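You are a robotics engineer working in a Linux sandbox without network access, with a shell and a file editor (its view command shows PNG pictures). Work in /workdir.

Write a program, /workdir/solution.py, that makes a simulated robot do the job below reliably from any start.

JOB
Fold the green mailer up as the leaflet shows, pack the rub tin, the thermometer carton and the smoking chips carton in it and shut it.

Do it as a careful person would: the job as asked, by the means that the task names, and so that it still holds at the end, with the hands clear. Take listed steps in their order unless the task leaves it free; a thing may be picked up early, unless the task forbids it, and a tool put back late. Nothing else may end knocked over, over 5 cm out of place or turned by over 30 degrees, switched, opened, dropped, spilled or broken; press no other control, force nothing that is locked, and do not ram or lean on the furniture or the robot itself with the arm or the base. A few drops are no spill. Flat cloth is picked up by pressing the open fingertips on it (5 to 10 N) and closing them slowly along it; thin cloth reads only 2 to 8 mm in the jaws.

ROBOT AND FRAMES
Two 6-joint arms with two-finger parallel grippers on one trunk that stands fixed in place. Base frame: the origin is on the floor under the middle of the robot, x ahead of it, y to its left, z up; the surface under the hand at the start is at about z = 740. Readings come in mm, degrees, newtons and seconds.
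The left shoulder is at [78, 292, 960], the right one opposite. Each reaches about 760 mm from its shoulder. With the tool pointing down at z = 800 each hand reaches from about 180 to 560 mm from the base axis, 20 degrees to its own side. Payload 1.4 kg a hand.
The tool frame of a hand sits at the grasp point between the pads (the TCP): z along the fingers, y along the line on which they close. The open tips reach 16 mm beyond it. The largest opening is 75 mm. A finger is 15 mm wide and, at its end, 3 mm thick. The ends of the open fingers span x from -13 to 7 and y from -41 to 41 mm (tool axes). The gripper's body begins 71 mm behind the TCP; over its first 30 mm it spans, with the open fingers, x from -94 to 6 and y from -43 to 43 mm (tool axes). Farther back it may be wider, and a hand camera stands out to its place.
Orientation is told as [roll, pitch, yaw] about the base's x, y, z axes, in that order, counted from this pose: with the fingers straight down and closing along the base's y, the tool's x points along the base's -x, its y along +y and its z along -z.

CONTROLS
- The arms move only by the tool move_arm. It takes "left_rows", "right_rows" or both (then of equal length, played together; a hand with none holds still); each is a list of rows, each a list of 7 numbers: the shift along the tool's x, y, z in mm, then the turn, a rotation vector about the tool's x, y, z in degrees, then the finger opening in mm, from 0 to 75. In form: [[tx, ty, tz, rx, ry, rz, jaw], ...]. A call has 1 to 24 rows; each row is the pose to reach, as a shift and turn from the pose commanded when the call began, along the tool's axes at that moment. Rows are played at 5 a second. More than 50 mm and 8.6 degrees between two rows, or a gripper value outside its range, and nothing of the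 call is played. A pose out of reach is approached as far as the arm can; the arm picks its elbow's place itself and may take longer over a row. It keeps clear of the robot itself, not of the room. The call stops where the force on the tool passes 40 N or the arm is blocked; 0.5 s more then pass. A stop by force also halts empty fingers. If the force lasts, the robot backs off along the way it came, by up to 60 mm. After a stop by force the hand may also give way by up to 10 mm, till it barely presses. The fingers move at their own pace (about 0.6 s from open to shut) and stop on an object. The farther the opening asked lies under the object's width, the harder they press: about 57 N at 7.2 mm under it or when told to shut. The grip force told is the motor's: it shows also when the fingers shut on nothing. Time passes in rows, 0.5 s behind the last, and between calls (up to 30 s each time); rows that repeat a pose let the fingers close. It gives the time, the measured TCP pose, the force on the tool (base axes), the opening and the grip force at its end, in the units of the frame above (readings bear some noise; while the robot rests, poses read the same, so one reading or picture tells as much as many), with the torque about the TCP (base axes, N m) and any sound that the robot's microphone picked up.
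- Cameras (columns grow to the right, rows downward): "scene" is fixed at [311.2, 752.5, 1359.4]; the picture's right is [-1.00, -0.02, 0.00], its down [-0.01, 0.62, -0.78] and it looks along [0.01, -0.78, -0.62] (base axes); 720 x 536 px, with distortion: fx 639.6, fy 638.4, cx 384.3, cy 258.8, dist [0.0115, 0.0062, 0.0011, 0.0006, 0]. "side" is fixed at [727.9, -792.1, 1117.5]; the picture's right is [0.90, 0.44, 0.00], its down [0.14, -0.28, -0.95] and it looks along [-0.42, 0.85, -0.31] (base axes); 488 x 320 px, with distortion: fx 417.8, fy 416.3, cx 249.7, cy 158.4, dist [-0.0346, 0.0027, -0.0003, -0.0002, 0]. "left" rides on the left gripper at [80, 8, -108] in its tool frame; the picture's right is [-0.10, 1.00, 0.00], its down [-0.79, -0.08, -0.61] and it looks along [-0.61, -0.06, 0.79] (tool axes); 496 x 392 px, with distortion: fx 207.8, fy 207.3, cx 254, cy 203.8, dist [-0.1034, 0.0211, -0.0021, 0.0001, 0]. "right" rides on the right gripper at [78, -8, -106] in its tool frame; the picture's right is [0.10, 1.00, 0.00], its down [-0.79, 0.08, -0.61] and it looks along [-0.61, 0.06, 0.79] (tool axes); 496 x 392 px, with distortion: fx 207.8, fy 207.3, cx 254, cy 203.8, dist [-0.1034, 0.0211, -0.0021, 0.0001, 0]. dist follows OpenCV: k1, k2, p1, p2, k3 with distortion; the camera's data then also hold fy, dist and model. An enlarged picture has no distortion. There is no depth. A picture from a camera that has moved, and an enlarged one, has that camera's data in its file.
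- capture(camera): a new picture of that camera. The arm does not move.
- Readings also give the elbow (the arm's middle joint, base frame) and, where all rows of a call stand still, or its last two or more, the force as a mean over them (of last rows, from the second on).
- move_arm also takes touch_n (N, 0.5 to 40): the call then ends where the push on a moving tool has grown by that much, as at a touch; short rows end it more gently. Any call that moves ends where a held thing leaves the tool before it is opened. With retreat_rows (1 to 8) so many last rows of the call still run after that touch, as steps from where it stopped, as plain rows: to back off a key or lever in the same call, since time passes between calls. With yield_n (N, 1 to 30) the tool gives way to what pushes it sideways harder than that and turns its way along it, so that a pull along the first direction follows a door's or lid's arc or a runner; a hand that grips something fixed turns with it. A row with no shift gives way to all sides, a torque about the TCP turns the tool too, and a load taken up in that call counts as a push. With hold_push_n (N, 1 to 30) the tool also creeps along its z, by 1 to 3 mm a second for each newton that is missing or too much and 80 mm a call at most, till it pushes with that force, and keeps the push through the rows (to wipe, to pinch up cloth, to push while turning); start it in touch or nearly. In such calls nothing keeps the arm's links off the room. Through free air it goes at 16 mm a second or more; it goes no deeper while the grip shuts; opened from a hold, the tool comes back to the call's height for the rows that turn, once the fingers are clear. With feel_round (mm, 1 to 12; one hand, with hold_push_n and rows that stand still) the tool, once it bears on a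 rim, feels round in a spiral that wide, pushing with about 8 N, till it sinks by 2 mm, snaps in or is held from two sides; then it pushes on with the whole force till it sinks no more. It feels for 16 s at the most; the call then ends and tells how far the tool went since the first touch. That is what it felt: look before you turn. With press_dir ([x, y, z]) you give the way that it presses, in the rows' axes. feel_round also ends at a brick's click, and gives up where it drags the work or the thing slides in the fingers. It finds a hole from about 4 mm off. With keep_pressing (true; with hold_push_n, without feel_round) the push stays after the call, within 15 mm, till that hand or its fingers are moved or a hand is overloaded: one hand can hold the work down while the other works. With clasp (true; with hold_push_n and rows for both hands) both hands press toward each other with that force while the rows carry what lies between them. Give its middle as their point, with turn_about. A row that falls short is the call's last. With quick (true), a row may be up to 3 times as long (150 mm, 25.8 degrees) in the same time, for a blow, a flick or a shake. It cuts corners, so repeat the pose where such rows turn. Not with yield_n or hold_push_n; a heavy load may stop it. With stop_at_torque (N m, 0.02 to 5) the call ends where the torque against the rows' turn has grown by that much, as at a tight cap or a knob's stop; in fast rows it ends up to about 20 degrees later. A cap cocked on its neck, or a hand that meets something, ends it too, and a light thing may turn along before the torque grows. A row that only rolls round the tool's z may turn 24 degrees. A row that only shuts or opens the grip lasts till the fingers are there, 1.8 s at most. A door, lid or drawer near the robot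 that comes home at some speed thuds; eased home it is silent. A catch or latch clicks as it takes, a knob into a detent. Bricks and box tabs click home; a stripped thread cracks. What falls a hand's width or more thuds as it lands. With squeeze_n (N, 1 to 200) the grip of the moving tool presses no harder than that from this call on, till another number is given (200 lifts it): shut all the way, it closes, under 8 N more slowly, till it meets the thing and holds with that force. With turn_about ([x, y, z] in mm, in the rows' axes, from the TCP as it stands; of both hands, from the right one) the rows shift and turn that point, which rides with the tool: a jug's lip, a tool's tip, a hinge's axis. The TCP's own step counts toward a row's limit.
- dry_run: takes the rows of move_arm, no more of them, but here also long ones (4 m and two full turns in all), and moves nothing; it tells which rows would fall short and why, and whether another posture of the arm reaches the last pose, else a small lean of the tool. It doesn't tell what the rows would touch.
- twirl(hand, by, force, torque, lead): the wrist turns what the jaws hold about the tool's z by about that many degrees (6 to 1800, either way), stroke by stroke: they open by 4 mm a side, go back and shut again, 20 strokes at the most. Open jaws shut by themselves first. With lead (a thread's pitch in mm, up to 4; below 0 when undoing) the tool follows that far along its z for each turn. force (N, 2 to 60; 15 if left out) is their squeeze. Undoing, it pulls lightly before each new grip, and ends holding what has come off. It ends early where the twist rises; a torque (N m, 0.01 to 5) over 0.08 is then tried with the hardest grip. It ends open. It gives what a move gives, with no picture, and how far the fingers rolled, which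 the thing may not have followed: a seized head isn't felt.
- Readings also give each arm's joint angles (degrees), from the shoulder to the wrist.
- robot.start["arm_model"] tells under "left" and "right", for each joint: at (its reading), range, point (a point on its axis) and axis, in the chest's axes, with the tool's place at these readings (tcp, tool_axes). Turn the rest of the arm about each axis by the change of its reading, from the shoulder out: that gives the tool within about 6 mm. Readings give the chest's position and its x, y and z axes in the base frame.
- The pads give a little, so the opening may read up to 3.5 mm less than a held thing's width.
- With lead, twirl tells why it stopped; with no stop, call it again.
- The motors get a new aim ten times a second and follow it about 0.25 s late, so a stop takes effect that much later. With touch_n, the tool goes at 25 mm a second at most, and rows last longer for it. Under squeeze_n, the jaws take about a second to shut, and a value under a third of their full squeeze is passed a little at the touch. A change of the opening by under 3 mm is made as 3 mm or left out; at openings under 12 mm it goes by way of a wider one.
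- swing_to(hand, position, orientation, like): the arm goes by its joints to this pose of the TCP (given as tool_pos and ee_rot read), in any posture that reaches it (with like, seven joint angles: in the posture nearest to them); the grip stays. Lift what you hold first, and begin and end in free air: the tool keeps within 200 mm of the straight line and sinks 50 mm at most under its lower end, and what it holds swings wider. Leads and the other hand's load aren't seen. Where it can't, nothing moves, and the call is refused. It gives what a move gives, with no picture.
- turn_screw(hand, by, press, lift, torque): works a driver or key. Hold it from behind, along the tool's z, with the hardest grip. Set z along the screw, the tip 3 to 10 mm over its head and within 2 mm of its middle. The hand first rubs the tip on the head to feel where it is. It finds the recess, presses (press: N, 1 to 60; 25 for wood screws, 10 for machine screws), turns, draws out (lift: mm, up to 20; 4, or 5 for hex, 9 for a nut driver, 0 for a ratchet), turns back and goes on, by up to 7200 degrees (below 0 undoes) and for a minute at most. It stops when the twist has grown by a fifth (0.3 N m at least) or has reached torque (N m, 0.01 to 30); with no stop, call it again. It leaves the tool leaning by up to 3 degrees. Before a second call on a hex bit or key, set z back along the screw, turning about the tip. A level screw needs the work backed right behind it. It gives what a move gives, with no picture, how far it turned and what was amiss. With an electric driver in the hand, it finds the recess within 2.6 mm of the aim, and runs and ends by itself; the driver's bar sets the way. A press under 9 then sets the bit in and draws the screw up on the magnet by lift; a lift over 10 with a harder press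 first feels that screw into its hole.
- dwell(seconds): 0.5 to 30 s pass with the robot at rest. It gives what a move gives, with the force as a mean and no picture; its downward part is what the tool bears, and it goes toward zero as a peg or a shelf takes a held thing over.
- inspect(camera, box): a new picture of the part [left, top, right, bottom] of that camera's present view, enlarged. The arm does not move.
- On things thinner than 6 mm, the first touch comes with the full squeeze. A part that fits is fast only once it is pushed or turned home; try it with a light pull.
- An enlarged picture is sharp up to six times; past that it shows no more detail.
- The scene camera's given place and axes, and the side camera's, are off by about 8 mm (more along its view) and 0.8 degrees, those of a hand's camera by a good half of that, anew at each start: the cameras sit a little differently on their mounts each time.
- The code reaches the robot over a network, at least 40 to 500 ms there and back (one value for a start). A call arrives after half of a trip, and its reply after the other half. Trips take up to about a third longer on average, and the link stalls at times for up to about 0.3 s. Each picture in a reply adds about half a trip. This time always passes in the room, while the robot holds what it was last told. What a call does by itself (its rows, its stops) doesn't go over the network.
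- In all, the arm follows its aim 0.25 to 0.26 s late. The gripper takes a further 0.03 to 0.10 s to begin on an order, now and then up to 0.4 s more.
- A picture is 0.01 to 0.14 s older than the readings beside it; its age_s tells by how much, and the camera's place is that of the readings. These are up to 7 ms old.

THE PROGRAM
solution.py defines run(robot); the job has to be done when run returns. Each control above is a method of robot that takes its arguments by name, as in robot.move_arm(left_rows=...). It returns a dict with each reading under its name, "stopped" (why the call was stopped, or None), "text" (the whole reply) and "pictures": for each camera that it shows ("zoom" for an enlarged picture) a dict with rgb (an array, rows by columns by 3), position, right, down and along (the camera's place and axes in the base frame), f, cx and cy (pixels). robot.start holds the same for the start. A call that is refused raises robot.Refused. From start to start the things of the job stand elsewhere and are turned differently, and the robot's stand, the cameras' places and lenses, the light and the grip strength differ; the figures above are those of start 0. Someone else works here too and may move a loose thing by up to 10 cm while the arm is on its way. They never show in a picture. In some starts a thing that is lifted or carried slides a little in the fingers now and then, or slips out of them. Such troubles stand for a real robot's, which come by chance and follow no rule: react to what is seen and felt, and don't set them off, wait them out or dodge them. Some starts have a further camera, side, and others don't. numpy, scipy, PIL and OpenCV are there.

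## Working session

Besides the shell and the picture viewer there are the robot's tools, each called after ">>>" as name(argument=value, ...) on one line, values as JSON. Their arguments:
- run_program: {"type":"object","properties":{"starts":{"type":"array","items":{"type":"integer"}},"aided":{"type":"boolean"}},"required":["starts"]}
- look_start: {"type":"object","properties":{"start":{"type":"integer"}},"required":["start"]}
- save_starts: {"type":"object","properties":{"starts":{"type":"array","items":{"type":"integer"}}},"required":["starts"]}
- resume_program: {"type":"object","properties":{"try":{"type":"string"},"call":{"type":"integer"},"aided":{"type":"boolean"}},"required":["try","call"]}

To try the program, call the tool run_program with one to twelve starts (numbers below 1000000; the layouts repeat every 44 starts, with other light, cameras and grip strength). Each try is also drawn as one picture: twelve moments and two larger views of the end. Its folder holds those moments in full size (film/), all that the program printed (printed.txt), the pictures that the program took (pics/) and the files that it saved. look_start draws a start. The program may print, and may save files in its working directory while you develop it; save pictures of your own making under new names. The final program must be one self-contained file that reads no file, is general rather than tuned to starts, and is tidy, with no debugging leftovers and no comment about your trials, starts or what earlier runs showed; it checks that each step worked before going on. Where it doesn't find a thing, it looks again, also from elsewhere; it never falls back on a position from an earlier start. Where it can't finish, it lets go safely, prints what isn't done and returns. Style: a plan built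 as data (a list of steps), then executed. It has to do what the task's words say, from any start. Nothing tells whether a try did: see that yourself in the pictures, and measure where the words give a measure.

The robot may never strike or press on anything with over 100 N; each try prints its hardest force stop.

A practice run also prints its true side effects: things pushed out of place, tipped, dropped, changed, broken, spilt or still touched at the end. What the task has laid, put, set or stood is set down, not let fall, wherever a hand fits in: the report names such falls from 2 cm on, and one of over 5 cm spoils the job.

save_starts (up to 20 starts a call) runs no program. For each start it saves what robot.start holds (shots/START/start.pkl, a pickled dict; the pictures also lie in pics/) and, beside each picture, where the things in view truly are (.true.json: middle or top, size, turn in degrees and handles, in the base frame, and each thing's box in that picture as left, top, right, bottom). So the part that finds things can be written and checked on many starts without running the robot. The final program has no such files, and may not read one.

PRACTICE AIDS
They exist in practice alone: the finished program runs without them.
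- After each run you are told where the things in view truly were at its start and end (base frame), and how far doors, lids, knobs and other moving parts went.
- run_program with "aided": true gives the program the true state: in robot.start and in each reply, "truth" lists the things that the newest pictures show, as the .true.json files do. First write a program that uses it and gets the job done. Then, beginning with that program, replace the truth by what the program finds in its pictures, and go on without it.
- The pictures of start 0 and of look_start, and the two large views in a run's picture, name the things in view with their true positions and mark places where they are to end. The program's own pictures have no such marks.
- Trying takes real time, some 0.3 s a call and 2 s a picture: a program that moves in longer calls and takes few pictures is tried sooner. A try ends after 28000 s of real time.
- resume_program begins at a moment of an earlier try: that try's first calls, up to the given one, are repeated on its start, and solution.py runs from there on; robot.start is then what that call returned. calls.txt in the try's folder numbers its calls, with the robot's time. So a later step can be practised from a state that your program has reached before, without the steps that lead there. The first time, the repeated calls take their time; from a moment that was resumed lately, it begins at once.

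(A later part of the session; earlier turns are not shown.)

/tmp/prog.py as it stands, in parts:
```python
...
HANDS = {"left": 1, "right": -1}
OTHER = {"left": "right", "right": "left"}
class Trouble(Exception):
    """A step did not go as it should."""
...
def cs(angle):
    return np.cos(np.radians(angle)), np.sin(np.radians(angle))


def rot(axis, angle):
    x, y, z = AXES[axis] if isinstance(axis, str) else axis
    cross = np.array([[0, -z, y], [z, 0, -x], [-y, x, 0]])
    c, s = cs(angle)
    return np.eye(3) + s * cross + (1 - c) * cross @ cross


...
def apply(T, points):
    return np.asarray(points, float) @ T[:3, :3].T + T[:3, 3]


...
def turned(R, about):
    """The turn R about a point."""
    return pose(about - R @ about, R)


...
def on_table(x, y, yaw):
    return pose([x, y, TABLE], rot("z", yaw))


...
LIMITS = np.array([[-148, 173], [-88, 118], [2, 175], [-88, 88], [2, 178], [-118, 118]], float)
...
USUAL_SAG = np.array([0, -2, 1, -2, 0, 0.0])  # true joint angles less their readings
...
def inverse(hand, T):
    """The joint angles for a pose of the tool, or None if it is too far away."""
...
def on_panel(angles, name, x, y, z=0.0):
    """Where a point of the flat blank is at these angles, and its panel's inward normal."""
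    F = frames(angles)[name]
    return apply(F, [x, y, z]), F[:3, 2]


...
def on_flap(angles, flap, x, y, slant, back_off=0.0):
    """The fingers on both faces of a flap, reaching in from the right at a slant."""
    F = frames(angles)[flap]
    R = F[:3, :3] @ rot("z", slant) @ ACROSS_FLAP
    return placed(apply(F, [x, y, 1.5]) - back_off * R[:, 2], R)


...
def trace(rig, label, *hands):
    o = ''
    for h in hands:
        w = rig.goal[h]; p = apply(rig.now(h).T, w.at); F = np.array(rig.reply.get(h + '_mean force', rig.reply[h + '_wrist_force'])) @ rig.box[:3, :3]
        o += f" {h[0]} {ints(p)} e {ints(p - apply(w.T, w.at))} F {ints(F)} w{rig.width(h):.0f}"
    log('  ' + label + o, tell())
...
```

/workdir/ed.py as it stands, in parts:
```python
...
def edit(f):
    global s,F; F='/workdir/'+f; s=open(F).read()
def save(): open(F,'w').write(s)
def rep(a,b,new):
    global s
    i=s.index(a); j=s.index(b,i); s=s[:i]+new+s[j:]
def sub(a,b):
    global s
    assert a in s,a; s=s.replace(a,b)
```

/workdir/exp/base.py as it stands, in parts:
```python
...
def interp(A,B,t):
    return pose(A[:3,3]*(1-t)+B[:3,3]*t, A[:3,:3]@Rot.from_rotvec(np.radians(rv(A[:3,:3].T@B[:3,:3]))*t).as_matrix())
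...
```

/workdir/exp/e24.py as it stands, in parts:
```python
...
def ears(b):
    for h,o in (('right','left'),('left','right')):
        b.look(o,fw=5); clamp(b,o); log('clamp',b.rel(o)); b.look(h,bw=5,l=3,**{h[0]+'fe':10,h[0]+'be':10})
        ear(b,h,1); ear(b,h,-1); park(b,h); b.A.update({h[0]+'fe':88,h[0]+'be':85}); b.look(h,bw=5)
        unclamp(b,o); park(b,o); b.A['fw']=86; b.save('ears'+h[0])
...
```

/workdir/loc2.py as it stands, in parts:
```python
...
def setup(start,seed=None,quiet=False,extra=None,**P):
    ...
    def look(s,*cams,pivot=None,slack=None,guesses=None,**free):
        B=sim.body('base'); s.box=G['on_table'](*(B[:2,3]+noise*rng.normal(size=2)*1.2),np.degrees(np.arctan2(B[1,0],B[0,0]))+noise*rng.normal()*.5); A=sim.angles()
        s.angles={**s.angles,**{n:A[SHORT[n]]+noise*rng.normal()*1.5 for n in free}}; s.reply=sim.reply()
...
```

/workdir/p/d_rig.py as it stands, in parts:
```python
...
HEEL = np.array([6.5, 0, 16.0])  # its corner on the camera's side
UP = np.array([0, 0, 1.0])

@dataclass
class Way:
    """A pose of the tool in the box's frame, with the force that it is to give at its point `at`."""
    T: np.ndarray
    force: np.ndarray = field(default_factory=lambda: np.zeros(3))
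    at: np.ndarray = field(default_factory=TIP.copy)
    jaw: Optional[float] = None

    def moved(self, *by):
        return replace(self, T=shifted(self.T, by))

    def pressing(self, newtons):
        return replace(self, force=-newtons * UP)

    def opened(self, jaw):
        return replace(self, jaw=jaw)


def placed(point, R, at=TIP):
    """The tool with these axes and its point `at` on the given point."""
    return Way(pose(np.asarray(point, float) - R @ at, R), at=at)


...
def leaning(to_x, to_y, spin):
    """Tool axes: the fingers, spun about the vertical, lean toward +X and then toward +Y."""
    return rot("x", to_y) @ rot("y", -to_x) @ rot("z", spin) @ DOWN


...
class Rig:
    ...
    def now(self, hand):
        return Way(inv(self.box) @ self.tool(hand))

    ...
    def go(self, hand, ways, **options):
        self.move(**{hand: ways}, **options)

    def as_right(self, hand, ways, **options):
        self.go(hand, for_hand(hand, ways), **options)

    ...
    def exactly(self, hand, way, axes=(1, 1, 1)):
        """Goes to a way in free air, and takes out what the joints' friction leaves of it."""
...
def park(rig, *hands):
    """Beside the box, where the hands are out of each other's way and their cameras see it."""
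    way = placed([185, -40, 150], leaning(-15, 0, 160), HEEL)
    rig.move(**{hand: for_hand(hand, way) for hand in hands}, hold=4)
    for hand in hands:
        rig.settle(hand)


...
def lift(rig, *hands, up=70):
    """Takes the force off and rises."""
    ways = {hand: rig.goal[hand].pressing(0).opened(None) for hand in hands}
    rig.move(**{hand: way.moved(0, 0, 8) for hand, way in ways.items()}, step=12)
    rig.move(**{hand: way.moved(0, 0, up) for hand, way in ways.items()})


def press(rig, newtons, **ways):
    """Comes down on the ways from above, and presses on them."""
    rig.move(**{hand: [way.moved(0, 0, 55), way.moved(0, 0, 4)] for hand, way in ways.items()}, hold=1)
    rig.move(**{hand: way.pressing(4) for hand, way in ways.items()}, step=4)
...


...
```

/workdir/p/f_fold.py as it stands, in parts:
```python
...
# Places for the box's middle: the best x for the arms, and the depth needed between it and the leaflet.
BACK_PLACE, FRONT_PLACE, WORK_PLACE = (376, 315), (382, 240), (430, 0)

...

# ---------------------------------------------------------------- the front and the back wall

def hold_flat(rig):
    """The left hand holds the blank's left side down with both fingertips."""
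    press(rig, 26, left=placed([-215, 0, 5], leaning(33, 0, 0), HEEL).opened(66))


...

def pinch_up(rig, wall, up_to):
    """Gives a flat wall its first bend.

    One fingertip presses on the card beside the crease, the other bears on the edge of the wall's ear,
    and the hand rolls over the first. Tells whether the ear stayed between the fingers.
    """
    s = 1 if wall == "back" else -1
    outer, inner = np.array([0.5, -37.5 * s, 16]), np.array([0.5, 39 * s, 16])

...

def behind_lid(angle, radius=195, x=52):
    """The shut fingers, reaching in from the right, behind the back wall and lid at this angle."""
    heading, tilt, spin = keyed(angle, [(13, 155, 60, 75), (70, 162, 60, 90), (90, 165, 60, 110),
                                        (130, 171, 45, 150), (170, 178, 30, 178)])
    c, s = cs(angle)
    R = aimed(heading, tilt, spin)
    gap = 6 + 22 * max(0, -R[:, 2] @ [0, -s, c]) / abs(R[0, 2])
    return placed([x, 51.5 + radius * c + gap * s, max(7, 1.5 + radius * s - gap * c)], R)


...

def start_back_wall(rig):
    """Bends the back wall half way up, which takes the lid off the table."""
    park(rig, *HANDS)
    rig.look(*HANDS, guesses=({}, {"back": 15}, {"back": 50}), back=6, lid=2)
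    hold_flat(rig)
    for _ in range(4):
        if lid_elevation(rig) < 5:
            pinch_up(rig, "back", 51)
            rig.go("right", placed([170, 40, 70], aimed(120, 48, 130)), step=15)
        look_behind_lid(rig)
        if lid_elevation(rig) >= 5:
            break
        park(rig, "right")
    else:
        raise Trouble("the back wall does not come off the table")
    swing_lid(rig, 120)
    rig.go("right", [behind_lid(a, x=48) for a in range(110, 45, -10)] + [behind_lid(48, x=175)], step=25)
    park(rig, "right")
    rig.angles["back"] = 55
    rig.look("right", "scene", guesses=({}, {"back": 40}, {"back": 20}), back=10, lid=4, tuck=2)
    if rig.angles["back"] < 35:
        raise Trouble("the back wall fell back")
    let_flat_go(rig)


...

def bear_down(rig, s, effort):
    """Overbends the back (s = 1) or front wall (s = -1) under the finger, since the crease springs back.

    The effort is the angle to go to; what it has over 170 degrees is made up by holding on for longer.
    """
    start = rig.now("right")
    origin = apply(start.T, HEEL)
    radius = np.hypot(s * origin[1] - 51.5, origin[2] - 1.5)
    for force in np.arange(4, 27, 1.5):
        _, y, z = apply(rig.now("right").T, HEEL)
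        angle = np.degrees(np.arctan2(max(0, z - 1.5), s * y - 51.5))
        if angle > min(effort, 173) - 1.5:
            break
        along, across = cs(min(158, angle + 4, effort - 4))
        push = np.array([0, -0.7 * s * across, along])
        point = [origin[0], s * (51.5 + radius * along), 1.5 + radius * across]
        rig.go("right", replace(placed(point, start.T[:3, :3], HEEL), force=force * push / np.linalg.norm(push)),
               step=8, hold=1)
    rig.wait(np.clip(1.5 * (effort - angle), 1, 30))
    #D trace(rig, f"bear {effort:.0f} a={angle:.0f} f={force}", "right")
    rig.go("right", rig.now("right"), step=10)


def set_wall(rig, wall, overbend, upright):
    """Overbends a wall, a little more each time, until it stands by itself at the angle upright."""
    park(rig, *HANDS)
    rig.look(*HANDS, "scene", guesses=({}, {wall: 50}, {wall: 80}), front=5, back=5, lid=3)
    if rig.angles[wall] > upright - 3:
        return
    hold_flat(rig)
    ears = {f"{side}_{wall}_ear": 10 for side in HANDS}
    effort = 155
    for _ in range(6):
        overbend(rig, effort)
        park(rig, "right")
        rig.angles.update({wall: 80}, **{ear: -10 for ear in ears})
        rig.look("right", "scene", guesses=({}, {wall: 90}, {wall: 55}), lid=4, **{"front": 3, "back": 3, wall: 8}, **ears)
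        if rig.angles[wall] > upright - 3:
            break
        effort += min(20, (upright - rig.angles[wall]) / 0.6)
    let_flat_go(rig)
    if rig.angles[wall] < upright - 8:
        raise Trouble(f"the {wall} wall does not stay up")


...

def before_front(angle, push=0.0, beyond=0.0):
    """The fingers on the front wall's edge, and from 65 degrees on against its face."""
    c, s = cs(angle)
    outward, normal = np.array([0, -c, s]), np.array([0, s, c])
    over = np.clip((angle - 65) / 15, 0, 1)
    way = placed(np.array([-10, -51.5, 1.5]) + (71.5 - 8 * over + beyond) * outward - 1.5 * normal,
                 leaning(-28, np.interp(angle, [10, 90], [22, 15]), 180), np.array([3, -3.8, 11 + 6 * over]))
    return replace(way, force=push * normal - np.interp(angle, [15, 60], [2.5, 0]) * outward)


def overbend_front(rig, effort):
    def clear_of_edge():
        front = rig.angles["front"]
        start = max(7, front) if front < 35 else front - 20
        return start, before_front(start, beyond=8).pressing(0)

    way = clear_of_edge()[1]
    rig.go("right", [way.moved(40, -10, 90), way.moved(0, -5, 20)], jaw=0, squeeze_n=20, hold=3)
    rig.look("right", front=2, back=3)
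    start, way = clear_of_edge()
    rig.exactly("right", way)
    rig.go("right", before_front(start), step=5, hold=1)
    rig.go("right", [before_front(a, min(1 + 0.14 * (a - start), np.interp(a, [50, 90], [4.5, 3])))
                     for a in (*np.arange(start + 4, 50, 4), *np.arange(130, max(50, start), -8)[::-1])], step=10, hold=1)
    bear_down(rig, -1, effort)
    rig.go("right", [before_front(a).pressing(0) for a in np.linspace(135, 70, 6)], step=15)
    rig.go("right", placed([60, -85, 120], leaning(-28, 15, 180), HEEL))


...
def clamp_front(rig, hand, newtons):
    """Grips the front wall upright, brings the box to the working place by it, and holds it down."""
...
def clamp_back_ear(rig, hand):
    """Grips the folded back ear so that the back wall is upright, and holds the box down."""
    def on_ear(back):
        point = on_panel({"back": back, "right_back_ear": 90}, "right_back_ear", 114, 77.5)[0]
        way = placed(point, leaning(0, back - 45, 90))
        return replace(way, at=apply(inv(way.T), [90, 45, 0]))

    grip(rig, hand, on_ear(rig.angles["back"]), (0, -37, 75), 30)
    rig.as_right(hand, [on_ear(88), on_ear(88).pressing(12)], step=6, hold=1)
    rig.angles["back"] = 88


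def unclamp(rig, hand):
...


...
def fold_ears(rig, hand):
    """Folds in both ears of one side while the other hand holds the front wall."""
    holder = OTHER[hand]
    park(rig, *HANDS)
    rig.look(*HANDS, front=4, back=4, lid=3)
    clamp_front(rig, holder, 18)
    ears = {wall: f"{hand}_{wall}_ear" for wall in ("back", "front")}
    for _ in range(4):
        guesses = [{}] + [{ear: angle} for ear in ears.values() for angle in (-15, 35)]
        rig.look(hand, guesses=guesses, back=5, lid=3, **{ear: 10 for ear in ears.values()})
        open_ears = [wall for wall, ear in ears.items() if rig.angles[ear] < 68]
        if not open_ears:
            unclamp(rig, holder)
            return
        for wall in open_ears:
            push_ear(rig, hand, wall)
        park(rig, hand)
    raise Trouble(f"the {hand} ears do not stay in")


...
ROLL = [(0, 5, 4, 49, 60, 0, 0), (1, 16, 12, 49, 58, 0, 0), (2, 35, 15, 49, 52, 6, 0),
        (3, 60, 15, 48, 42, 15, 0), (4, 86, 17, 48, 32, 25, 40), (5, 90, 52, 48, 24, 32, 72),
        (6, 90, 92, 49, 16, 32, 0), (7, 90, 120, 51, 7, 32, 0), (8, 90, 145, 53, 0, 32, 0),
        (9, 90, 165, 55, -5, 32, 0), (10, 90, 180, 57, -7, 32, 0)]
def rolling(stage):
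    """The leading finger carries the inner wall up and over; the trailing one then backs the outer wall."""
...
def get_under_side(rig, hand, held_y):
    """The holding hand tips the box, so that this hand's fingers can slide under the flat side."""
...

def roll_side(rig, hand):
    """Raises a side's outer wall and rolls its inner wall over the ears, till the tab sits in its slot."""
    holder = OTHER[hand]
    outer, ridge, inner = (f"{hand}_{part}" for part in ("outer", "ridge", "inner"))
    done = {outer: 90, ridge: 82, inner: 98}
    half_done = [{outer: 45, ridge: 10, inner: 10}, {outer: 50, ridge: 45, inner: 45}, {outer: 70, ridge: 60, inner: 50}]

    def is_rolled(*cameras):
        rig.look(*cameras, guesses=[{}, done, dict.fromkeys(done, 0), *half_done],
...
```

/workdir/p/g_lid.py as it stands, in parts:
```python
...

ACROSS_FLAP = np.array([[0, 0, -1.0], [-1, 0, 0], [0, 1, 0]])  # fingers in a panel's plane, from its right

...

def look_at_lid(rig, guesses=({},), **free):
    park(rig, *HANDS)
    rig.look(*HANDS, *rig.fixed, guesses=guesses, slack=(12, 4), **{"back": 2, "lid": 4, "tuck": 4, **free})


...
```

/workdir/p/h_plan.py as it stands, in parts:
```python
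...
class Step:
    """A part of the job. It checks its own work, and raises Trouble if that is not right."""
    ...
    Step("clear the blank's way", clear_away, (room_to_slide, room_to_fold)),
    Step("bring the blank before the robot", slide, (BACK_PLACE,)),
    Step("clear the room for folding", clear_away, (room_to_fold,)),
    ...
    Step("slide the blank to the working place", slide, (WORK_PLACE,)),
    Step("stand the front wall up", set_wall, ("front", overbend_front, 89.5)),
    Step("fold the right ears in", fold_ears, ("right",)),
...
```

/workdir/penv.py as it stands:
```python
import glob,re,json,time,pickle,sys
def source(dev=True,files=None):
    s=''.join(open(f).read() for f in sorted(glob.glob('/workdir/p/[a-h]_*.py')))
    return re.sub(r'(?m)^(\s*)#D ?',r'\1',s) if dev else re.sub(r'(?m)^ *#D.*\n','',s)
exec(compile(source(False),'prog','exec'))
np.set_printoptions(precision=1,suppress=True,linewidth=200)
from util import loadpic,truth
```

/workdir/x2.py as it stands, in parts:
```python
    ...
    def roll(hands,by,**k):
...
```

```bash
cd /workdir && cp -r p exp/p_before_ear && cat ed.py && cat > tmp13.py <<'E'
exec(open('ed.py').read())
edit('p/f_fold.py')
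sub('BACK_PLACE, FRONT_PLACE, WORK_PLACE = (376, 315), (382, 240), (430, 0)','FLAT_PLACE, BACK_PLACE, WORK_PLACE = (376, 315), (382, 240), (430, 0)')
sub('''# ---------------------------------------------------------------- the front and the back wall

''','''# ---------------------------------------------------------------- the front and the back wall

WALLS = {"back": 1, "front": -1}


''')
rep('def pinch_up(','def behind_lid(','''def pinch_up(rig, wall):
    """Bends a flat wall's right ear off the table.

    One fingertip presses on the wall, the other bears on the ear's edge, and the hand rolls over the first.
    """
    outer, inner = np.array([6.5, -37.5, 16]), np.array([6.5, 39, 16])

    def axes(roll):
        return rot("y", -roll) @ leaning(0, 18, 90) @ rot("z", 4)

    def over(height):
        return placed([140, 82 * WALLS[wall], height], axes(-3), outer)

    def rolled(roll, newtons, outer_share=0.0):
        way = placed([*apply(over(0).T, inner)[:2], 5], axes(roll), inner).pressing(newtons)
        return replace(way, at=inner + outer_share * (outer - inner))

    def slope(way):
        return np.degrees(np.arcsin(way.T[2, :3] @ (outer - inner) / 76.5))

    rig.go("right", [over(70), over(14)], jaw=75, hold=3)
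    rig.look("right", pivot=outer, slack=(10, 3), **{wall: 2})
    rig.exactly("right", over(8), axes=(1, 1, 0))
    rig.go("right", [rolled(-3, newtons, 0.5) for newtons in (0, 4, 12)], step=4, hold=1)
    level = slope(rig.now("right")) - slope(rolled(0, 0))
    rig.go("right", rolled(level, 20, 0.15), step=10, hold=2)
    rig.go("right", rig.goal["right"], jaw=50, squeeze_n=6, hold=3)
    rig.go("right", [rolled(level + roll, 20) for roll in (6, 12, 18, 24)], hold=1)
    #D trace(rig, "pinched", "right")
    rig.go("right", rolled(level + 24, 6), jaw=75, hold=1)
    rig.go("right", rolled(level + 20, 0).moved(10, 0, 25), step=15)


def under_ear(wall, angle, x, push=0.0):
    """The lower of the open fingers, reaching in flat from the right, under a wall or its ear."""
    s = WALLS[wall]
    point, normal = on_panel({wall: angle}, wall, x, 98.5 * s)
    R = leaning(-65, 0, 90) @ rot("z", -s * 0.5 * max(0, angle - 10))
    way = placed(point + np.interp(angle, [0, 5], [3.5, 0]) * UP, R,
                 np.array([0.5 + 6 * np.tanh(3 * normal @ R[:, 0]), -37.5, 17.5]))
    return replace(way, force=push * normal)


def lift_by_ear(rig, wall):
    """Slides a finger under the bent ear and swings its wall up, while the left hand holds the bottom down."""
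    press(rig, 20, left=placed([-40, -15, 5], leaning(22, 0, 0), HEEL).opened(0))
    outside = under_ear(wall, 0, 160)
    rig.go("right", [outside.moved(20, 0, 90), outside.moved(0, 0, 12)], jaw=75, hold=3)
    rig.look("right", pivot=outside.at, slack=(8, 3), **{wall: 2, f"right_{wall}_ear": 4})
    rig.go("right", [outside, under_ear(wall, 0, 120)], step=10, hold=1)
    #D trace(rig, "under", "right")
    rig.go("right", [under_ear(wall, angle, np.interp(angle, [4, 28], [108, 82]),
                               np.interp(angle, [4, 20, 76], [0.3, 1.3, 2.8])) for angle in range(4, 77, 8)],
           step=10, hold=2)
    #D trace(rig, "lifted", "right")
    rig.go("right", [under_ear(wall, angle, 85) for angle in (65, 50, 35, 20)]
           + [under_ear(wall, 20, 180), under_ear(wall, 20, 185).moved(0, 0, 70)], step=25)
    lift(rig, "left")
    rig.angles[wall] = 32


def start_wall(rig, wall):
    """Gives a flat wall its first bend, so that a finger can get behind it."""
    ear = f"right_{wall}_ear"
    for _ in range(4):
        park(rig, *HANDS)
        rig.look(*HANDS, "scene", guesses=({}, {wall: 0}, {wall: 20}), **{"back": 3, wall: 8, ear: 8}, lid=2)
        if rig.angles[wall] > 17:
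            return
        if rig.angles[ear] < 6:
            pinch_up(rig, wall)
            rig.angles[ear] = 6
        else:
            lift_by_ear(rig, wall)
    raise Trouble(f"the {wall} wall does not come off the table")


''')
rep('def start_back_wall(','def bear_down(','')
sub('''guesses=({}, {wall: 90}, {wall: 55}), lid=4, **{"front": 3, "back": 3, wall: 8}, **ears)''',
    '''guesses=guesses, lid=4, **{"front": 3, "back": 3, wall: 8}, **ears)''')
sub('''    effort = 155
''','''    guesses = [{wall: angle, **dict.fromkeys(ears, bend)}
               for angle, bend in ((80, -10), (90, -25), (100, -45), (55, 0))]
    effort = 155
''')
sub('''        rig.angles.update({wall: 80}, **{ear: -10 for ear in ears})
''','')
sub('guesses=({}, {wall: 50}, {wall: 80}), front=5','guesses=({}, {wall: 55}, {wall: 80}), front=5')
rep('def before_front(','def overbend_front(','''def before_front(angle, push=0.0):
    """The fingers against the front wall's edge, and from 65 degrees on against its face."""
    c, s = cs(angle)
    outward, normal = np.array([0, -c, s]), np.array([0, s, c])
    over = 15 * np.clip((angle - 65) / 15, 0, 1)
    way = placed(np.array([-10, -51.5, 1.5]) + (71.5 - over) * outward - 1.5 * normal,
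                 leaning(-28, np.interp(angle, [10, 90], [22, 15]), 180), np.array([3, -3.8, 2 + over]))
    return replace(way, force=push * normal - np.interp(angle, [30, 70], [1.5, 0]) * outward)


''')
rep('def overbend_front(','    bear_down(rig, -1, effort)','''def overbend_front(rig, effort):
    def apart_from_wall():
        return before_front(min(rig.angles["front"], 60)).pressing(0).moved(0, -16, -3)

    rig.go("right", [apart_from_wall().moved(40, -10, 90), apart_from_wall().moved(0, 0, 20)],
           jaw=0, squeeze_n=20, hold=3)
    rig.look("right", front=2, back=3)
    rig.exactly("right", apart_from_wall())
    start = rig.angles["front"]
    rig.go("right", [before_front(a, np.clip(0.5 + 0.1 * (a - start), 0, 3.4))
                     for a in np.arange(130, min(start, 60), -6)[::-1]], step=10, hold=1)
''')
sub('''guesses = [{}] + [{ear: angle} for ear in ears.values() for angle in (-15, 35)]''','''guesses = [{}] + [{ear: angle} for ear in ears.values() for angle in (-15, 5)]''')
sub('''    rig.as_right(hand, [on_ear(88), on_ear(88).pressing(12)], step=6, hold=1)
    rig.angles["back"] = 88''','''    rig.as_right(hand, [on_ear(92), on_ear(92).pressing(12)], step=6, hold=1)
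    rig.angles["back"] = 89''')
s_=open('p/f_fold.py').read()
rep('def roll_side(',None,'''def take_curled_side(rig, hand, outer, bend):
    """Takes a side that has sprung back between the fingers and stands it up. Gives the stage of the roll."""
    stage = np.interp(bend, [key[2] for key in ROLL[6:]], [key[0] for key in ROLL[6:]])
    way = rolling(stage).pressing(0)

    def at(angle):
        return replace(way, T=turned(rot("y", 90 - angle), np.array([93.2, 0, 1.5])) @ way.T)

    wide = at(outer).opened(min(75, way.jaw + 24))
    rig.as_right(hand, [wide.moved(*(-60 * wide.T[:3, 2])), wide], step=20, hold=1)
    rig.as_right(hand, [at(angle) for angle in np.linspace(outer, 90, 6)], step=10, hold=1)
    return stage


def seat_tab(rig, hand, clicks):
    """Squeezes the rolled side flat and presses it down, harder each time, till its tab has clicked home."""
    here = replace(rig.now(hand), at=rig.goal[hand].at)
    for squeeze, push in ((8, 12), (14, 20), (22, 28)):
        rig.go(hand, here, jaw=0, squeeze_n=squeeze, hold=5)
        rig.go(hand, here.pressing(push), step=5, hold=2)
        #D trace(rig, f"seat {push}", hand)
        if rig.clicks > clicks:
            break
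    rig.go(hand, here, step=8)
    rig.go(hand, here, jaw=40, hold=2)
    rig.go(hand, here.moved(0, -30, 90))
    return rig.clicks > clicks


def roll_side(rig, hand):
    """Raises a side's outer wall and rolls its inner wall over the ears, till the tab sits in its slot."""
    holder = OTHER[hand]
    outer, ridge, inner = creases = [f"{hand}_{part}" for part in ("outer", "ridge", "inner")]
    shapes = [dict(zip(creases, angles))
              for angles in ((90, 82, 98), (0, 0, 0), (45, 10, 10), (35, 50, 60), (70, 60, 50))]
    park(rig, *HANDS)
    rig.look(*HANDS, "scene", guesses=shapes if outer in rig.angles else ({},),
             front=4, back=4, lid=3, **dict.fromkeys(creases, 8))
    first = rig.angles.get(f"{holder}_outer", 0) < 45
    if first:
        clamp_back_ear(rig, holder)
    else:
        clamp_front(rig, holder, 14)
    rig.look(hand, slack=(6, 3), front=2, back=2, **dict.fromkeys(creases, 2))
    clicks, stage = rig.clicks, 0
    if rig.angles[ridge] + rig.angles[inner] > 60:
        stage = take_curled_side(rig, hand, rig.angles[outer], rig.angles[ridge] + rig.angles[inner])
    else:
        get_under_side(rig, hand, 45 if first else -50)
    for part in np.array_split(np.linspace(stage, 10, 31)[1:], 3):
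        rig.as_right(hand, [rolling(stage) for stage in part], step=14, hold=1)
        #D trace(rig, f"roll {part[-1]:.0f}", hand)
    locked = seat_tab(rig, hand, clicks)
    park(rig, hand)
    unclamp(rig, holder)
    if not locked:
        raise Trouble(f"the {hand} side did not lock")
    rig.angles.update(shapes[0])

''')
save()
edit('p/h_plan.py')
rep('    Step("bring the blank before','    Step("stand the front wall up"','''    Step("bring the blank before the robot", slide, (FLAT_PLACE,)),
    Step("clear the room for folding", clear_away, (room_to_fold,)),
    Step("start the back wall", start_wall, ("back",)),
    Step("slide the blank on", slide, (BACK_PLACE,)),
    Step("stand the back wall up", set_wall, ("back", overbend_back, 86)),
    Step("slide the blank to the working place", slide, (WORK_PLACE,)),
    Step("start the front wall", start_wall, ("front",)),
''')
save()
E
grep -n "PLACE" p/g_things.py p/e_setup.py; cat loc2.py | head -70
```

```text
# exec(open('/workdir/ed.py').read()) ; edit(f); sub(a,b); rep(a,b,new); save()
def edit(f):
    global s,F; F='/workdir/'+f; s=open(F).read()
def save(): open(F,'w').write(s)
def rep(a,b,new):
    global s
    i=s.index(a); j=s.index(b,i); s=s[:i]+new+s[j:]
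def sub(a,b):
    global s
    assert a in s,a; s=s.replace(a,b)
p/g_things.py:36:    return np.vstack([apply(B, BLANK_PATCH) for B in sliding_path(rig, place_for(rig, BACK_PLACE))])
p/g_things.py:41:    first, last = place_for(rig, WORK_PLACE if walls_begun(rig) else BACK_PLACE), place_for(rig, WORK_PLACE)
# local replica run of the real program: loc2.py "x=430,y=0,yaw=-90,free=800,fw=..."|SNAP first last [seed=N] [key=val sim params] ; snapshots loc/sK.pkl
import sys,time,re,glob; from sim import *
import sim as simmod
def setup(start,seed=None,quiet=False,extra=None,**P):
    os.chdir('/workdir/loc'); G={'__name__':'__main__'}
    src=re.sub(r'(?m)^( *)#D ?',r'\1',''.join(open(f).read() for f in sorted(glob.glob('/workdir/p/[a-h]_*.py'))))+open('/workdir/p/z_dev.py').read()+(open('/workdir/'+extra).read() if extra else '')
    open('/tmp/prog.py','w').write(src); exec(compile(src,'/tmp/prog.py','exec'),G); Rig,SHORT=G['Rig'],G['SHORT']; rig=Rig.__new__(Rig); sim=Sim(**P); rng=np.random.default_rng(seed); noise=seed is not None
    if '=' in start:
        A=eval('dict('+start+')'); B=G['on_table'](A.pop('x',430),A.pop('y',0),A.pop('yaw',-90)); free=A.pop('free',800); items=A.pop('items',{})
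        cmd={h:G['placed']([330,230*SG[h],990],G['aimed'](0,0,0)).T for h in SG}; jaw={h:75. for h in SG}; sim.place(B,A,cmd,jaw,{n:v for n,v in zip(ITEMS,items)}); sim.run(1.); sim.touched()
        rig.__dict__.update(sag={h:np.zeros(6) for h in SG},drift={h:np.zeros(3) for h in SG},fixed={'scene':0},command=dict(cmd),jaw=jaw,goal={},box=B,angles={n:np.ravel(A[s])[0] for n,s in SHORT.items() if s in A},things={},packed=[],carried=None,free_from=360,free_to=free,clicks=0)
        for n,v in zip(ITEMS,items): rig.things[n]=G['on_table'](*v)
    else:
        st,b=pickle.load(open(f'/workdir/loc/{start}.pkl','rb')); sim.load(b); rig.__dict__.update(st); rig.goal={h:G['Way'](**w) for h,w in st['goal'].items()}
    sim.start=rig.reply=sim.reply(); rig.robot=G['Spy'](sim); sim.lines=[]
    MUTE=r'[LR](tip|mid).\|(fw|base|.iw|.ow|l|tf|bw|.[fb]e|.lw|.wt|rub|thermometer|smoking)$|[fb]e\|.(ow|wt|iw)|base\||thermometer\|sm|smoking\|[rt]|rub\|smok|[bf]w\|.[iow][wt]|.[io]w\|.[ilow][wt]|^l\|.lw|fw\|tf'
    def log(*a):
        l=re.sub(r'\[ +','[',re.sub(r'(?<=\S)  +',' ',' '.join(map(str,a)))); c=sim.touched(MUTE); l+=(' <'+c+'>' if c else ''); sim.lines.append(l)
        if not quiet and (not l.startswith('  look') or c): print(l[:220])
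    def look(s,*cams,pivot=None,slack=None,guesses=None,**free):
        B=sim.body('base'); s.box=G['on_table'](*(B[:2,3]+noise*rng.normal(size=2)*1.2),np.degrees(np.arctan2(B[1,0],B[0,0]))+noise*rng.normal()*.5); A=sim.angles()
        s.angles={**s.angles,**{n:A[SHORT[n]]+noise*rng.normal()*1.5 for n in free}}; s.reply=sim.reply()
    def begin(rig,step):
        k=G['PLAN'].index(step); st={n:v for n,v in rig.__dict__.items() if n not in('robot','reply','goal')}; st['goal']={h:dict(w.__dict__) for h,w in rig.goal.items()}
        if seed is None: pickle.dump((st,sim.dump()),open(f'/workdir/loc/s{k}.pkl','wb'))
        log(f'## {k} {step.name} t={sim.d.time:.0f}',G['tell']())
    def item(n): T=sim.body(n); return T@pose([0,0,-8],np.eye(3))
    def overlook(rig,names): G['raise_hands'](rig,*SG); rig.things.update({n:item(n) for n in names})
    G.update(log=log,begin=begin,sim=sim,overlook=overlook,look_at_thing=lambda rig,hand,n,floor=740: item(n)); Rig.look=look
    return sim,G,rig
def play(sim,G,rig,first,last):
    for step in G['PLAN'][first:last+1]:
        step.tries=1
        if G['carry_out'](rig,step) is not None: return False
    if last+1<len(G['PLAN']): G['begin'](rig,G['PLAN'][last+1])
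    G['log']('END',G['tell'](every=True)); return True
if __name__=='__main__':
    sim,G,rig=setup(sys.argv[1],**{a.split('=')[0]:eval(a.split('=',1)[1]) for a in sys.argv[4:]}); t=time.time()
    play(sim,G,rig,int(sys.argv[2]),int(sys.argv[3])); print('real',round(time.time()-t),'sim',round(sim.d.time))
    if sim.film: sim.sheet()
```

```bash
cd /workdir && sed -i 's/i=s.index(a); j=s.index(b,i);/i=s.index(a); j=s.index(b,i) if b else len(s);/' ed.py && python3 tmp13.py && sed -i 's/sliding_path(rig, place_for(rig, BACK_PLACE))/sliding_path(rig, place_for(rig, FLAT_PLACE))/; s/WORK_PLACE if walls_begun(rig) else BACK_PLACE/WORK_PLACE if walls_begun(rig) else FLAT_PLACE/' p/g_things.py && time python3 loc2.py "x=376,y=0,yaw=-90,free=800" 6 11
```

```text
## 6 start the back wall t=1 {x=376 yaw=-90}
  pinched r 63,83,-3 e -1,-4,-8 F 1,-1,19 w68 {rbe=35} <Rtip-|table:16>
  under r 121,99,3 e 1,0,0 F 1,2,-1 w75 {rbe=13}
  lifted r 104,73,28 e 22,9,-19 F 5,6,-4 w75 {x=369 y=-4 yaw=-94 bw=16 rbe=78}
  under r 120,98,3 e 0,0,0 F 1,2,-1 w75 {x=375 y=-1 yaw=-91 bw=0 rbe=40}
  lifted r 101,75,32 e 19,11,-15 F 4,6,-4 w75 {x=370 y=-3 yaw=-94 bw=24 l=-2 rbe=73}
  under r 120,98,3 e 0,0,0 F 1,2,-1 w75 {x=373 y=-1 bw=1 rbe=40}
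  lifted r 100,76,33 e 18,11,-14 F 4,6,-3 w75 {x=370 bw=27 rbe=70}
  TROUBLE the back wall does not come off the table {tilt=2 bw=3 rbe=39}
real 13 sim 104
real	0m13.544s
user	0m13.558s
sys	0m0.099s
```

```bash
cd /workdir && cat > tmp14.py <<'E'
from loc2 import *
sim,G,rig=setup(sys.argv[1] if len(sys.argv)>1 else "x=376,y=0,yaw=-90,free=800,rbe=12"); globals().update(G)
wall='back'
press(rig, 20, left=placed([-40, -15, 5], leaning(22, 0, 0), HEEL).opened(0))
outside = under_ear(wall, 0, 160)
rig.go("right", [outside.moved(20, 0, 90), outside.moved(0, 0, 12)], jaw=75, hold=3)
rig.go("right", [outside, under_ear(wall, 0, 120)], step=10, hold=1); trace(rig,'u','right')
for angle in range(4,77,8):
    rig.go("right", under_ear(wall, angle, np.interp(angle, [4, 28], [108, 82]), np.interp(angle, [4, 20, 76], [0.3, 1.3, 2.8])),step=10,hold=1); trace(rig,str(angle),'right')
E
python3 tmp14.py; grep -n "def \|stiff\|yield\|mu" sim.py | head -60
```

```text
  u r 120,98,3 e 0,0,-1 F 1,2,-1 w75 {x=376 yaw=-90 rbe=13}
  4 r 110,99,3 e 2,1,-1 F 2,2,-1 w75 {rbe=18} <Rtip-|table:.3>
  12 r 106,98,8 e 7,0,-1 F 4,2,-1 w75 {rbe=26} <Rtip-|table:.2>
  20 r 103,98,10 e 12,2,-6 F 5,2,-2 w75 {rbe=30}
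  28 r 99,100,12 e 17,6,-10 F 5,3,-2 w75 {x=379 y=2 bw=3 rbe=33}
  36 r 99,99,15 e 17,8,-13 F 4,4,-4 w75 {bw=6 rbe=36}
  44 r 99,97,19 e 17,10,-15 F 4,5,-4 w75 {bw=10 rbe=38}
  52 r 100,92,22 e 18,10,-16 F 4,5,-5 w75 {x=377 rbe=51}
  60 r 101,85,24 e 19,9,-17 F 4,5,-5 w75 {x=374 y=-1 yaw=-92 bw=12 rbe=63}
  68 r 103,79,26 e 21,8,-19 F 5,6,-5 w75 {x=371 l=-2 rbe=71}
  76 r 105,73,28 e 23,8,-19 F 5,6,-4 w75 {x=368 y=-3 yaw=-94 bw=15 rbe=77}
2:import mujoco, numpy as np, cv2, pickle, os, sys, re
8:def quat(R): q=Rot.from_matrix(R).as_quat(); return np.r_[q[3],q[:3]]
10:def kind(n): return n if n in CL else n[1:]
11:def xml(P):
13:    def mesh(n,V): A.append(f'<mesh name="{n}" vertex="{S(np.array(V)/1000)}"/>')
14:    def panel(n,o):
18:            d=(poly-p)@u; poly=poly+np.outer(np.maximum(0,1.5-d),u)
23:        s+=f'<geom name="{n}" type="mesh" mesh="{n}" density="{P["rho"]}" rgba=".18 .45 .25 1" friction="{P["mu"]} .002 .0001"/>'
44:            s+=''.join(f'<geom name="{c}{["tip","mid","root"][i]}{"-+"[sg>0]}" type="mesh" mesh="f{sg}{i}" {dark} priority="2" condim="4" friction="{P["muf"]} .003 .0001"/>' for i in range(3))+'</body>'
48:    return f'''<mujoco><option timestep=".002" integrator="implicitfast" cone="elliptic" impratio="50" noslip_iterations="2" tolerance="1e-7"/><default><geom solref=".004 1" solimp=".96 .99 .001"/></default><asset>{''.join(A)}</asset><worldbody>
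49:<geom name="table" type="plane" pos="0 0 .74" size="3 3 .1" priority="1" friction="{P['mut']} .002 .0001" rgba=".55 .5 .45 1"/><geom name="shelf" type="box" pos=".11 0 .8425" size=".06 .2 .0275" rgba=".15 .15 .15 1"/>{W}</worldbody><equality>{''.join(eq)}</equality><actuator>{''.join(act)}</actuator></mujoco>'''
53:    def __init__(s,off=None,**P):
54:        s.P=P=dict(dict(rho=340,mu=.45,mut=.42,muf=1.2,fric=.5,Mp=1.3,range={'wt':(-30,100),'iw':(-30,100)}),**P); s.m=m=mujoco.MjModel.from_xml_string(xml(P)); s.d=mujoco.MjData(m)
59:    def crease(s):
60:        th=np.degrees(s.d.qpos[s.qa]); s.mx=np.maximum(s.mx,np.abs(th)); cr=s.mx>14
62:        s.m.jnt_stiffness[s.j]=k; s.m.qpos_spring[s.qa]=np.radians(s.set); return th
63:    def place(s,B,ang={},cmd=None,jaw=None,items={}):
72:        s.crease(); mujoco.mj_forward(s.m,d); s.start=s.reply()
73:    def dump(s): return pickle.dumps(dict(q=s.d.qpos.copy(),v=s.d.qvel.copy(),c=s.d.ctrl.copy(),fr=s.m.actuator_forcerange.copy(),o={k:getattr(s,k) for k in('set','mx','cmd','jaw','aimjaw','lock','off')}))
74:    def load(s,b):
75:        b=pickle.loads(b); s.d.qpos[:]=b['q']; s.d.qvel[:]=b['v']; s.d.ctrl[:]=b['c']; s.m.actuator_forcerange[:]=b['fr']; s.__dict__.update(b['o']); s.crease(); s.latch(); mujoco.mj_forward(s.m,s.d); s.start=s.reply()
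76:    def body(s,n): b=s.d.body(n); return pose(b.xpos*1000,b.xmat.reshape(3,3))
77:    def angles(s): return dict(zip(s.H,np.degrees(s.d.qpos[s.qa])))
78:    def q(s,h): return np.degrees(s.d.qpos[s.aq[h]])+Q0
79:    def force(s,h):
82:    def truth(s):
85:    def reply(s,stopped=None,text=''):
91:    def latch(s):
99:    def contacts(s):
104:            mujoco.mj_contactForce(s.m,d,i,f); k='|'.join(g); now[k]=now.get(k,0)+f[0]
107:    def touched(s,mute='^$'): c=' '.join(f'{k}:{v:.0f}' if v>=1 else f'{k}:.{v*10:.0f}' for k,v in s.con.items() if not re.search(mute,k)); s.con={}; return c
108:    def run(s,dur,qs=None,js=None,limit=55,calm=True):
115:            for _ in range(2): mujoco.mj_step(s.m,s.d,5); s.crease()
118:    def move_arm(s,left_rows=None,right_rows=None,squeeze_n=None,**kw):
135:    def dwell(s,seconds): s.run(seconds); return s.reply()
136:    def capture(s,camera): return s.reply()
137:    def cast(s,C,V,group=None):
139:        mujoco.mj_multiRay(s.m,s.d,C/1000,V.ravel(),group,True,-1,ids,dist,N,n,3.); N=N.reshape(-1,3)
141:    def view(s,az=-60,el=25,w=300,h=240,fov=420,at=(0,0,60),tag=''):
147:    def sheet(s,name='/workdir/v/sim.png',cols=4):
```

```bash
cd /workdir && cat > tmp12.py <<'E'
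exec(open('penv.py').read())
def room(hand,box,way):
    T=box@way.T; q=inverse(hand,T)
    if q is None: return 'far'
    q=q-USUAL_SAG; r=np.minimum(q-LIMITS[:,0],LIMITS[:,1]-q)
    P=[(x,y,z) for x in(-95,6) for y in(-43,43) for z in(-71,-101)]+[(x,y,-108) for x in (65,100) for y in(-26,12)]
    B=apply(T,P)
    return f'{r.min():.0f}J{r.argmin()+1}/z{B[:,2].min()-740:.0f}/x{B[:,0].min():.0f}'
for wall,flap,X,Y,xs in (('back','right_wing',121,180,(290,376)),('front','right_front_ear',129,-86,(430,))):
 for slant in (-25,0,25):
  for bx in xs:
    box=on_table(bx,0,-90)
    print(wall,slant,bx,[room('right',box,on_flap({wall:a,flap:f},flap,X,Y,slant)) for a,f in ((0,30),(15,28),(35,15),(55,0),(75,-15),(95,-15))])
print(on_flap({'right_wing':0},'right_wing',120,180,25).T[:3,:3])
E
python3 tmp12.py
```

```text
back -25 290 ['39J5/z22/x327', '30J4/z25/x312', '-20J4/z-4/x307', '-67J4/z-25/x324', '-89J4/z-26/x353', '-68J4/z-11/x322']
back -25 376 ['38J5/z22/x413', '37J5/z25/x398', '-2J4/z-4/x393', '-47J4/z-25/x410', '-70J4/z-26/x439', '-90J4/z-11/x408']
back 0 290 ['28J5/z27/x370', '27J5/z54/x347', '13J5/z32/x334', '-38J4/z10/x348', '-61J6/z12/x365', '-62J6/z33/x313']
back 0 376 ['14J3/z27/x456', '27J5/z54/x433', '13J5/z32/x420', 'far', 'far', '-62J6/z33/x399']
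back 25 290 ['far', '-1J4/z61/x403', '16J4/z74/x380', '9J4/z61/x384', '1J4/z70/x373', '10J6/z95/x298']
back 25 376 ['far', 'far', 'far', 'far', '-24J4/z70/x459', '7J6/z95/x384']
front -25 430 ['24J3/z22/x201', '33J3/z33/x215', '26J5/z-8/x235', '22J5/z-36/x256', '-2J6/z-35/x280', '-2J6/z-14/x289']
front 0 430 ['28J5/z27/x244', '25J5/z6/x263', '13J5/z-41/x279', '-17J4/z-73/x280', '-61J6/z-79/x279', '-62J6/z-60/x292']
front 25 430 ['17J4/z3/x306', '-9J4/z-23/x326', 'far', 'far', '-77J4/z-114/x287', '-72J4/z-101/x298']
[[ 0.4  0.  -0.9]
 [-0.9  0.  -0.4]
 [ 0.   1.   0. ]]
```

```bash
cd /workdir && python3 - <<'E'
s=open('tmp12.py').read(); exec(s[:s.index('for wall,')])
for wall,flap,X,Y,xs,sl in (('back','right_wing',121,180,(290,376),(-25,-10)),('front','right_front_ear',129,-86,(430,),(-20,-35,-50))):
 for slant in sl:
  for bx in xs:
    box=on_table(bx,0,-90)
    print(wall,slant,bx,[room('right',box,on_flap({wall:a,flap:f},flap,X,Y,slant)) for a,f in ((0,30),(15,30),(30,30),(45,30),(60,30),(75,30))])
E
```

```text
back -25 290 ['39J5/z22/x327', '33J4/z29/x311', '10J4/z22/x297', '-16J4/z14/x286', '-45J4/z5/x278', '-72J4/z-4/x256']
back -25 376 ['38J5/z22/x413', '39J5/z29/x397', '26J4/z22/x383', '2J4/z14/x372', '-23J4/z5/x364', '-48J4/z-4/x342']
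back -10 290 ['31J5/z26/x350', '31J5/z52/x329', '32J5/z49/x308', '28J4/z43/x290', '0J4/z34/x275', '-35J4/z23/x258']
back -10 376 ['30J5/z26/x436', '31J5/z52/x415', '32J5/z49/x394', '32J5/z43/x376', '16J4/z34/x361', '-13J4/z23/x344']
front -20 430 ['28J3/z24/x208', '35J5/z33/x224', '34J5/z23/x250', '33J5/z11/x285', '33J5/z-1/x326', '14J4/z-13/x371']
front -35 430 ['3J4/z18/x191', '23J3/z40/x203', '35J3/z44/x226', '44J5/z38/x260', '43J5/z29/x302', '36J4/z19/x349']
front -50 430 ['-32J4/z0/x185', '9J4/z36/x191', '22J3/z61/x210', '36J3/z63/x241', '52J3/z59/x281', '51J4/z52/x327']
```

```bash
cd /workdir && cat > tmp13.py <<'E'
exec(open('ed.py').read())
edit('p/g_lid.py')
i=s.index('ACROSS_FLAP ='); j=s.index('def look_at_lid'); moved=s[i:j]; s=s[:i]+s[j:]
save()
edit('p/f_fold.py')
sub('''WALLS = {"back": 1, "front": -1}


''',moved+'''@dataclass
class Handle:
    """The light flap by which a flat wall is taken off the table, and how the right hand works on it."""
    flap: str
    crease: float  # X of its crease
    edge: tuple  # the middle of its outer edge
    lean: float  # of the hand that pinches it up
    roll: float
    slant: float  # of the hand that grips it
    swing: float


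HANDLES = {"back": Handle("right_wing", 82, (144.2, 182), lean=30, roll=30, slant=-10, swing=58),
           "front": Handle("right_front_ear", 90, (137.5, -82), lean=18, roll=25, slant=-30, swing=66)}


''')
rep('def pinch_up(','def behind_lid(','''def pinch_up(rig, handle):
    """Bends a flat flap up: one fingertip presses beside its crease, the other bears on its edge, and the hand rolls."""
    outer, inner = np.array([6.5, -37.5, 16]), np.array([6.5, 39, 16])

    def axes(roll):
        return rot("y", -roll) @ leaning(0, handle.lean, 90) @ rot("z", 4)

    def over(height):
        return placed([*handle.edge, height], axes(-3), outer).moved(2.5, 0, 0)

    def rolled(roll, newtons, outer_share=0.0):
        way = placed([*apply(over(0).T, inner)[:2], 5], axes(roll), inner).pressing(newtons)
        return replace(way, at=inner + outer_share * (outer - inner))

    def slope(way):
        return np.degrees(np.arcsin(way.T[2, :3] @ (outer - inner) / 76.5))

    rig.go("right", [over(70), over(14)], jaw=75, hold=3)
    rig.look("right", pivot=outer, slack=(10, 3))
    rig.exactly("right", over(8), axes=(1, 1, 0))
    rig.go("right", [rolled(-3, newtons, 0.5) for newtons in (0, 4, 12)], step=4, hold=1)
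    level = slope(rig.now("right")) - slope(rolled(0, 0))
    rig.go("right", rolled(level, 20, 0.15), step=10, hold=2)
    rig.go("right", rig.goal["right"], jaw=50, squeeze_n=6, hold=3)
    rig.go("right", [rolled(level + roll, 20) for roll in np.linspace(0, handle.roll, 6)[1:]], hold=1)
    #D trace(rig, "pinched", "right")
    rig.go("right", rolled(level + handle.roll, 6), jaw=75, hold=1)
    rig.go("right", rolled(level + handle.roll - 4, 0).moved(10, 0, 25), step=15)


def lift_wall(rig, wall):
    """Slides a finger under the wall's bent flap, grips the flap and swings the wall up by it."""
    handle = HANDLES[wall]

    def at(angle, back_off=0.0):
        return on_flap({wall: angle, handle.flap: 30}, handle.flap, handle.crease + 39, handle.edge[1],
                       handle.slant, back_off)

    hold_flat(rig)
    away = -at(0).T[:3, 2] * [1, 1, 0]
    rig.go("right", [at(0).moved(*(60 * away + 90 * UP)), at(0).moved(*(55 * away + 12 * UP))], jaw=22, hold=3)
    rig.look("right", slack=(8, 3), **{handle.flap: 4})
    rig.exactly("right", at(0).moved(*(55 * away + 2 * UP)))
    rig.go("right", [at(0).moved(*(30 * away)), at(0).moved(*(-3 * away))], step=10, hold=1)
    #D trace(rig, "under", "right")
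    rig.go("right", at(0), jaw=0, squeeze_n=30, hold=4)
    #D trace(rig, "gripped", "right")
    rig.go("right", [at(angle) for angle in np.linspace(0, handle.swing, 11)[1:]], hold=2)
    #D trace(rig, "lifted", "right")
    rest = 0.5 * (handle.swing - 13)
    rig.go("right", [at(angle) for angle in np.linspace(handle.swing, rest, 6)[1:]])
    rig.go("right", at(rest), jaw=30, hold=2)
    rig.go("right", [at(rest, 50), at(rest, 60).moved(0, 0, 60)])
    lift(rig, "left")
    rig.angles[wall] = rest


def start_wall(rig, wall):
    """Gives a flat wall its first bend, so that a finger can get behind it."""
    handle = HANDLES[wall]
    for _ in range(6):
        park(rig, *HANDS)
        rig.look(*HANDS, "scene", guesses=({}, {wall: 0}, {wall: 15}), lid=3, **{"back": 3, wall: 8, handle.flap: 8})
        if rig.angles[wall] > 12:
            return
        if rig.angles[handle.flap] < 6:
            pinch_up(rig, handle)
            rig.angles[handle.flap] = 6
        else:
            lift_wall(rig, wall)
    raise Trouble(f"the {wall} wall does not come off the table")


''')
save()
E
python3 tmp13.py; time python3 loc2.py "x=376,y=0,yaw=-90,free=800" 6 11
```

```text
## 6 start the back wall t=1 {x=376 yaw=-90}
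  pinched r 70,179,-7 e -1,-8,-12 F 2,-2,20 w69 {rlw=34} <Rtip-|table:15>
  under r 132,189,18 e 19,7,-3 F 5,-3,2 w22 {x=383 rlw=6}
  gripped r 135,192,18 e 19,10,-3 F 5,-1,1 w2 {x=385 y=2 rlw=13}
  lifted r 116,104,122 e 0,0,-1 F 0,1,-1 w0 {x=380 rlw=9}
  under r 132,189,19 e 19,7,-2 F 5,-3,2 w22 {x=386 yaw=-88 rlw=5}
  gripped r 135,192,19 e 19,10,-2 F 5,-1,1 w0 {x=388 y=4 rlw=14}
  lifted r 116,104,122 e 0,0,-1 F 0,1,-1 w0 {rlw=9}
  under r 133,189,20 e 19,6,-1 F 5,-4,2 w22 {x=393 rlw=6}
  gripped r 135,192,20 e 19,10,-1 F 5,-1,1 w1 {y=6 yaw=-87 rlw=15}
  lifted r 116,104,122 e 0,0,-1 F 0,1,-1 w0 {rlw=9}
  under r 133,188,18 e 20,6,-3 F 5,-3,1 w22 {x=399 y=8 rlw=5}
  gripped r 136,191,18 e 20,9,-3 F 4,-1,0 w2 {rlw=13}
  lifted r 116,104,122 e 1,0,-1 F 0,1,-1 w0 {x=397 rlw=9}
  under r 133,188,17 e 20,5,-4 F 5,-3,1 w22 {x=403 y=10 yaw=-84 rlw=5}
  gripped r 136,191,17 e 20,9,-4 F 4,-1,0 w2 {rlw=12}
  lifted r 116,104,122 e 0,0,-1 F 0,1,-1 w0 {x=400 rlw=9}
  TROUBLE the back wall does not come off the table {}
real 29 sim 176
real	0m29.315s
user	0m29.453s
sys	0m0.060s
```

```bash
cd /workdir && sed -i 's/handle.crease + 39/handle.crease + 24/' p/f_fold.py; time python3 loc2.py "x=376,y=0,yaw=-90,free=800" 6 11
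```

```text
## 6 start the back wall t=1 {x=376 yaw=-90}
  pinched r 70,179,-7 e -1,-8,-12 F 2,-2,20 w69 {rlw=34} <Rtip-|table:15>
  under r 108,185,14 e 8,2,0 F 3,-2,1 w22 {rlw=18} <Rtip-|table:1>
  gripped r 106,185,16 e 3,3,3 F 1,0,0 w3 {rlw=30} <Rtip-|table:1>
  lifted r 107,116,117 e 4,5,-1 F 0,3,-1 w3 {x=374 bw=49 l=9}
  under r 128,201,20 e 28,18,7 F 8,-2,3 w22 {x=392 y=4 yaw=-87 bw=1 l=-2 rlw=24} <Rtip-|table:1>
  gripped r 127,201,17 e 24,19,4 F 6,0,2 w-0 {rlw=12}
  lifted r 103,111,118 e 0,0,-1 F 0,1,-1 w0 {bw=11}
  under r 129,198,21 e 29,16,8 F 8,-2,3 w22 {x=404 y=8 yaw=-84 bw=1 rlw=27} <Rtip-|table:8>
  gripped r 129,199,19 e 26,17,6 F 6,1,2 w-0 {rlw=15}
  lifted r 103,111,118 e 0,0,-1 F 0,1,-1 w0 {bw=11 rlw=12}
  TROUBLE the right arm does not reach [590. -139. 851.] {x=401}
real 17 sim 133
real	0m18.100s
user	0m18.239s
sys	0m0.063s
```

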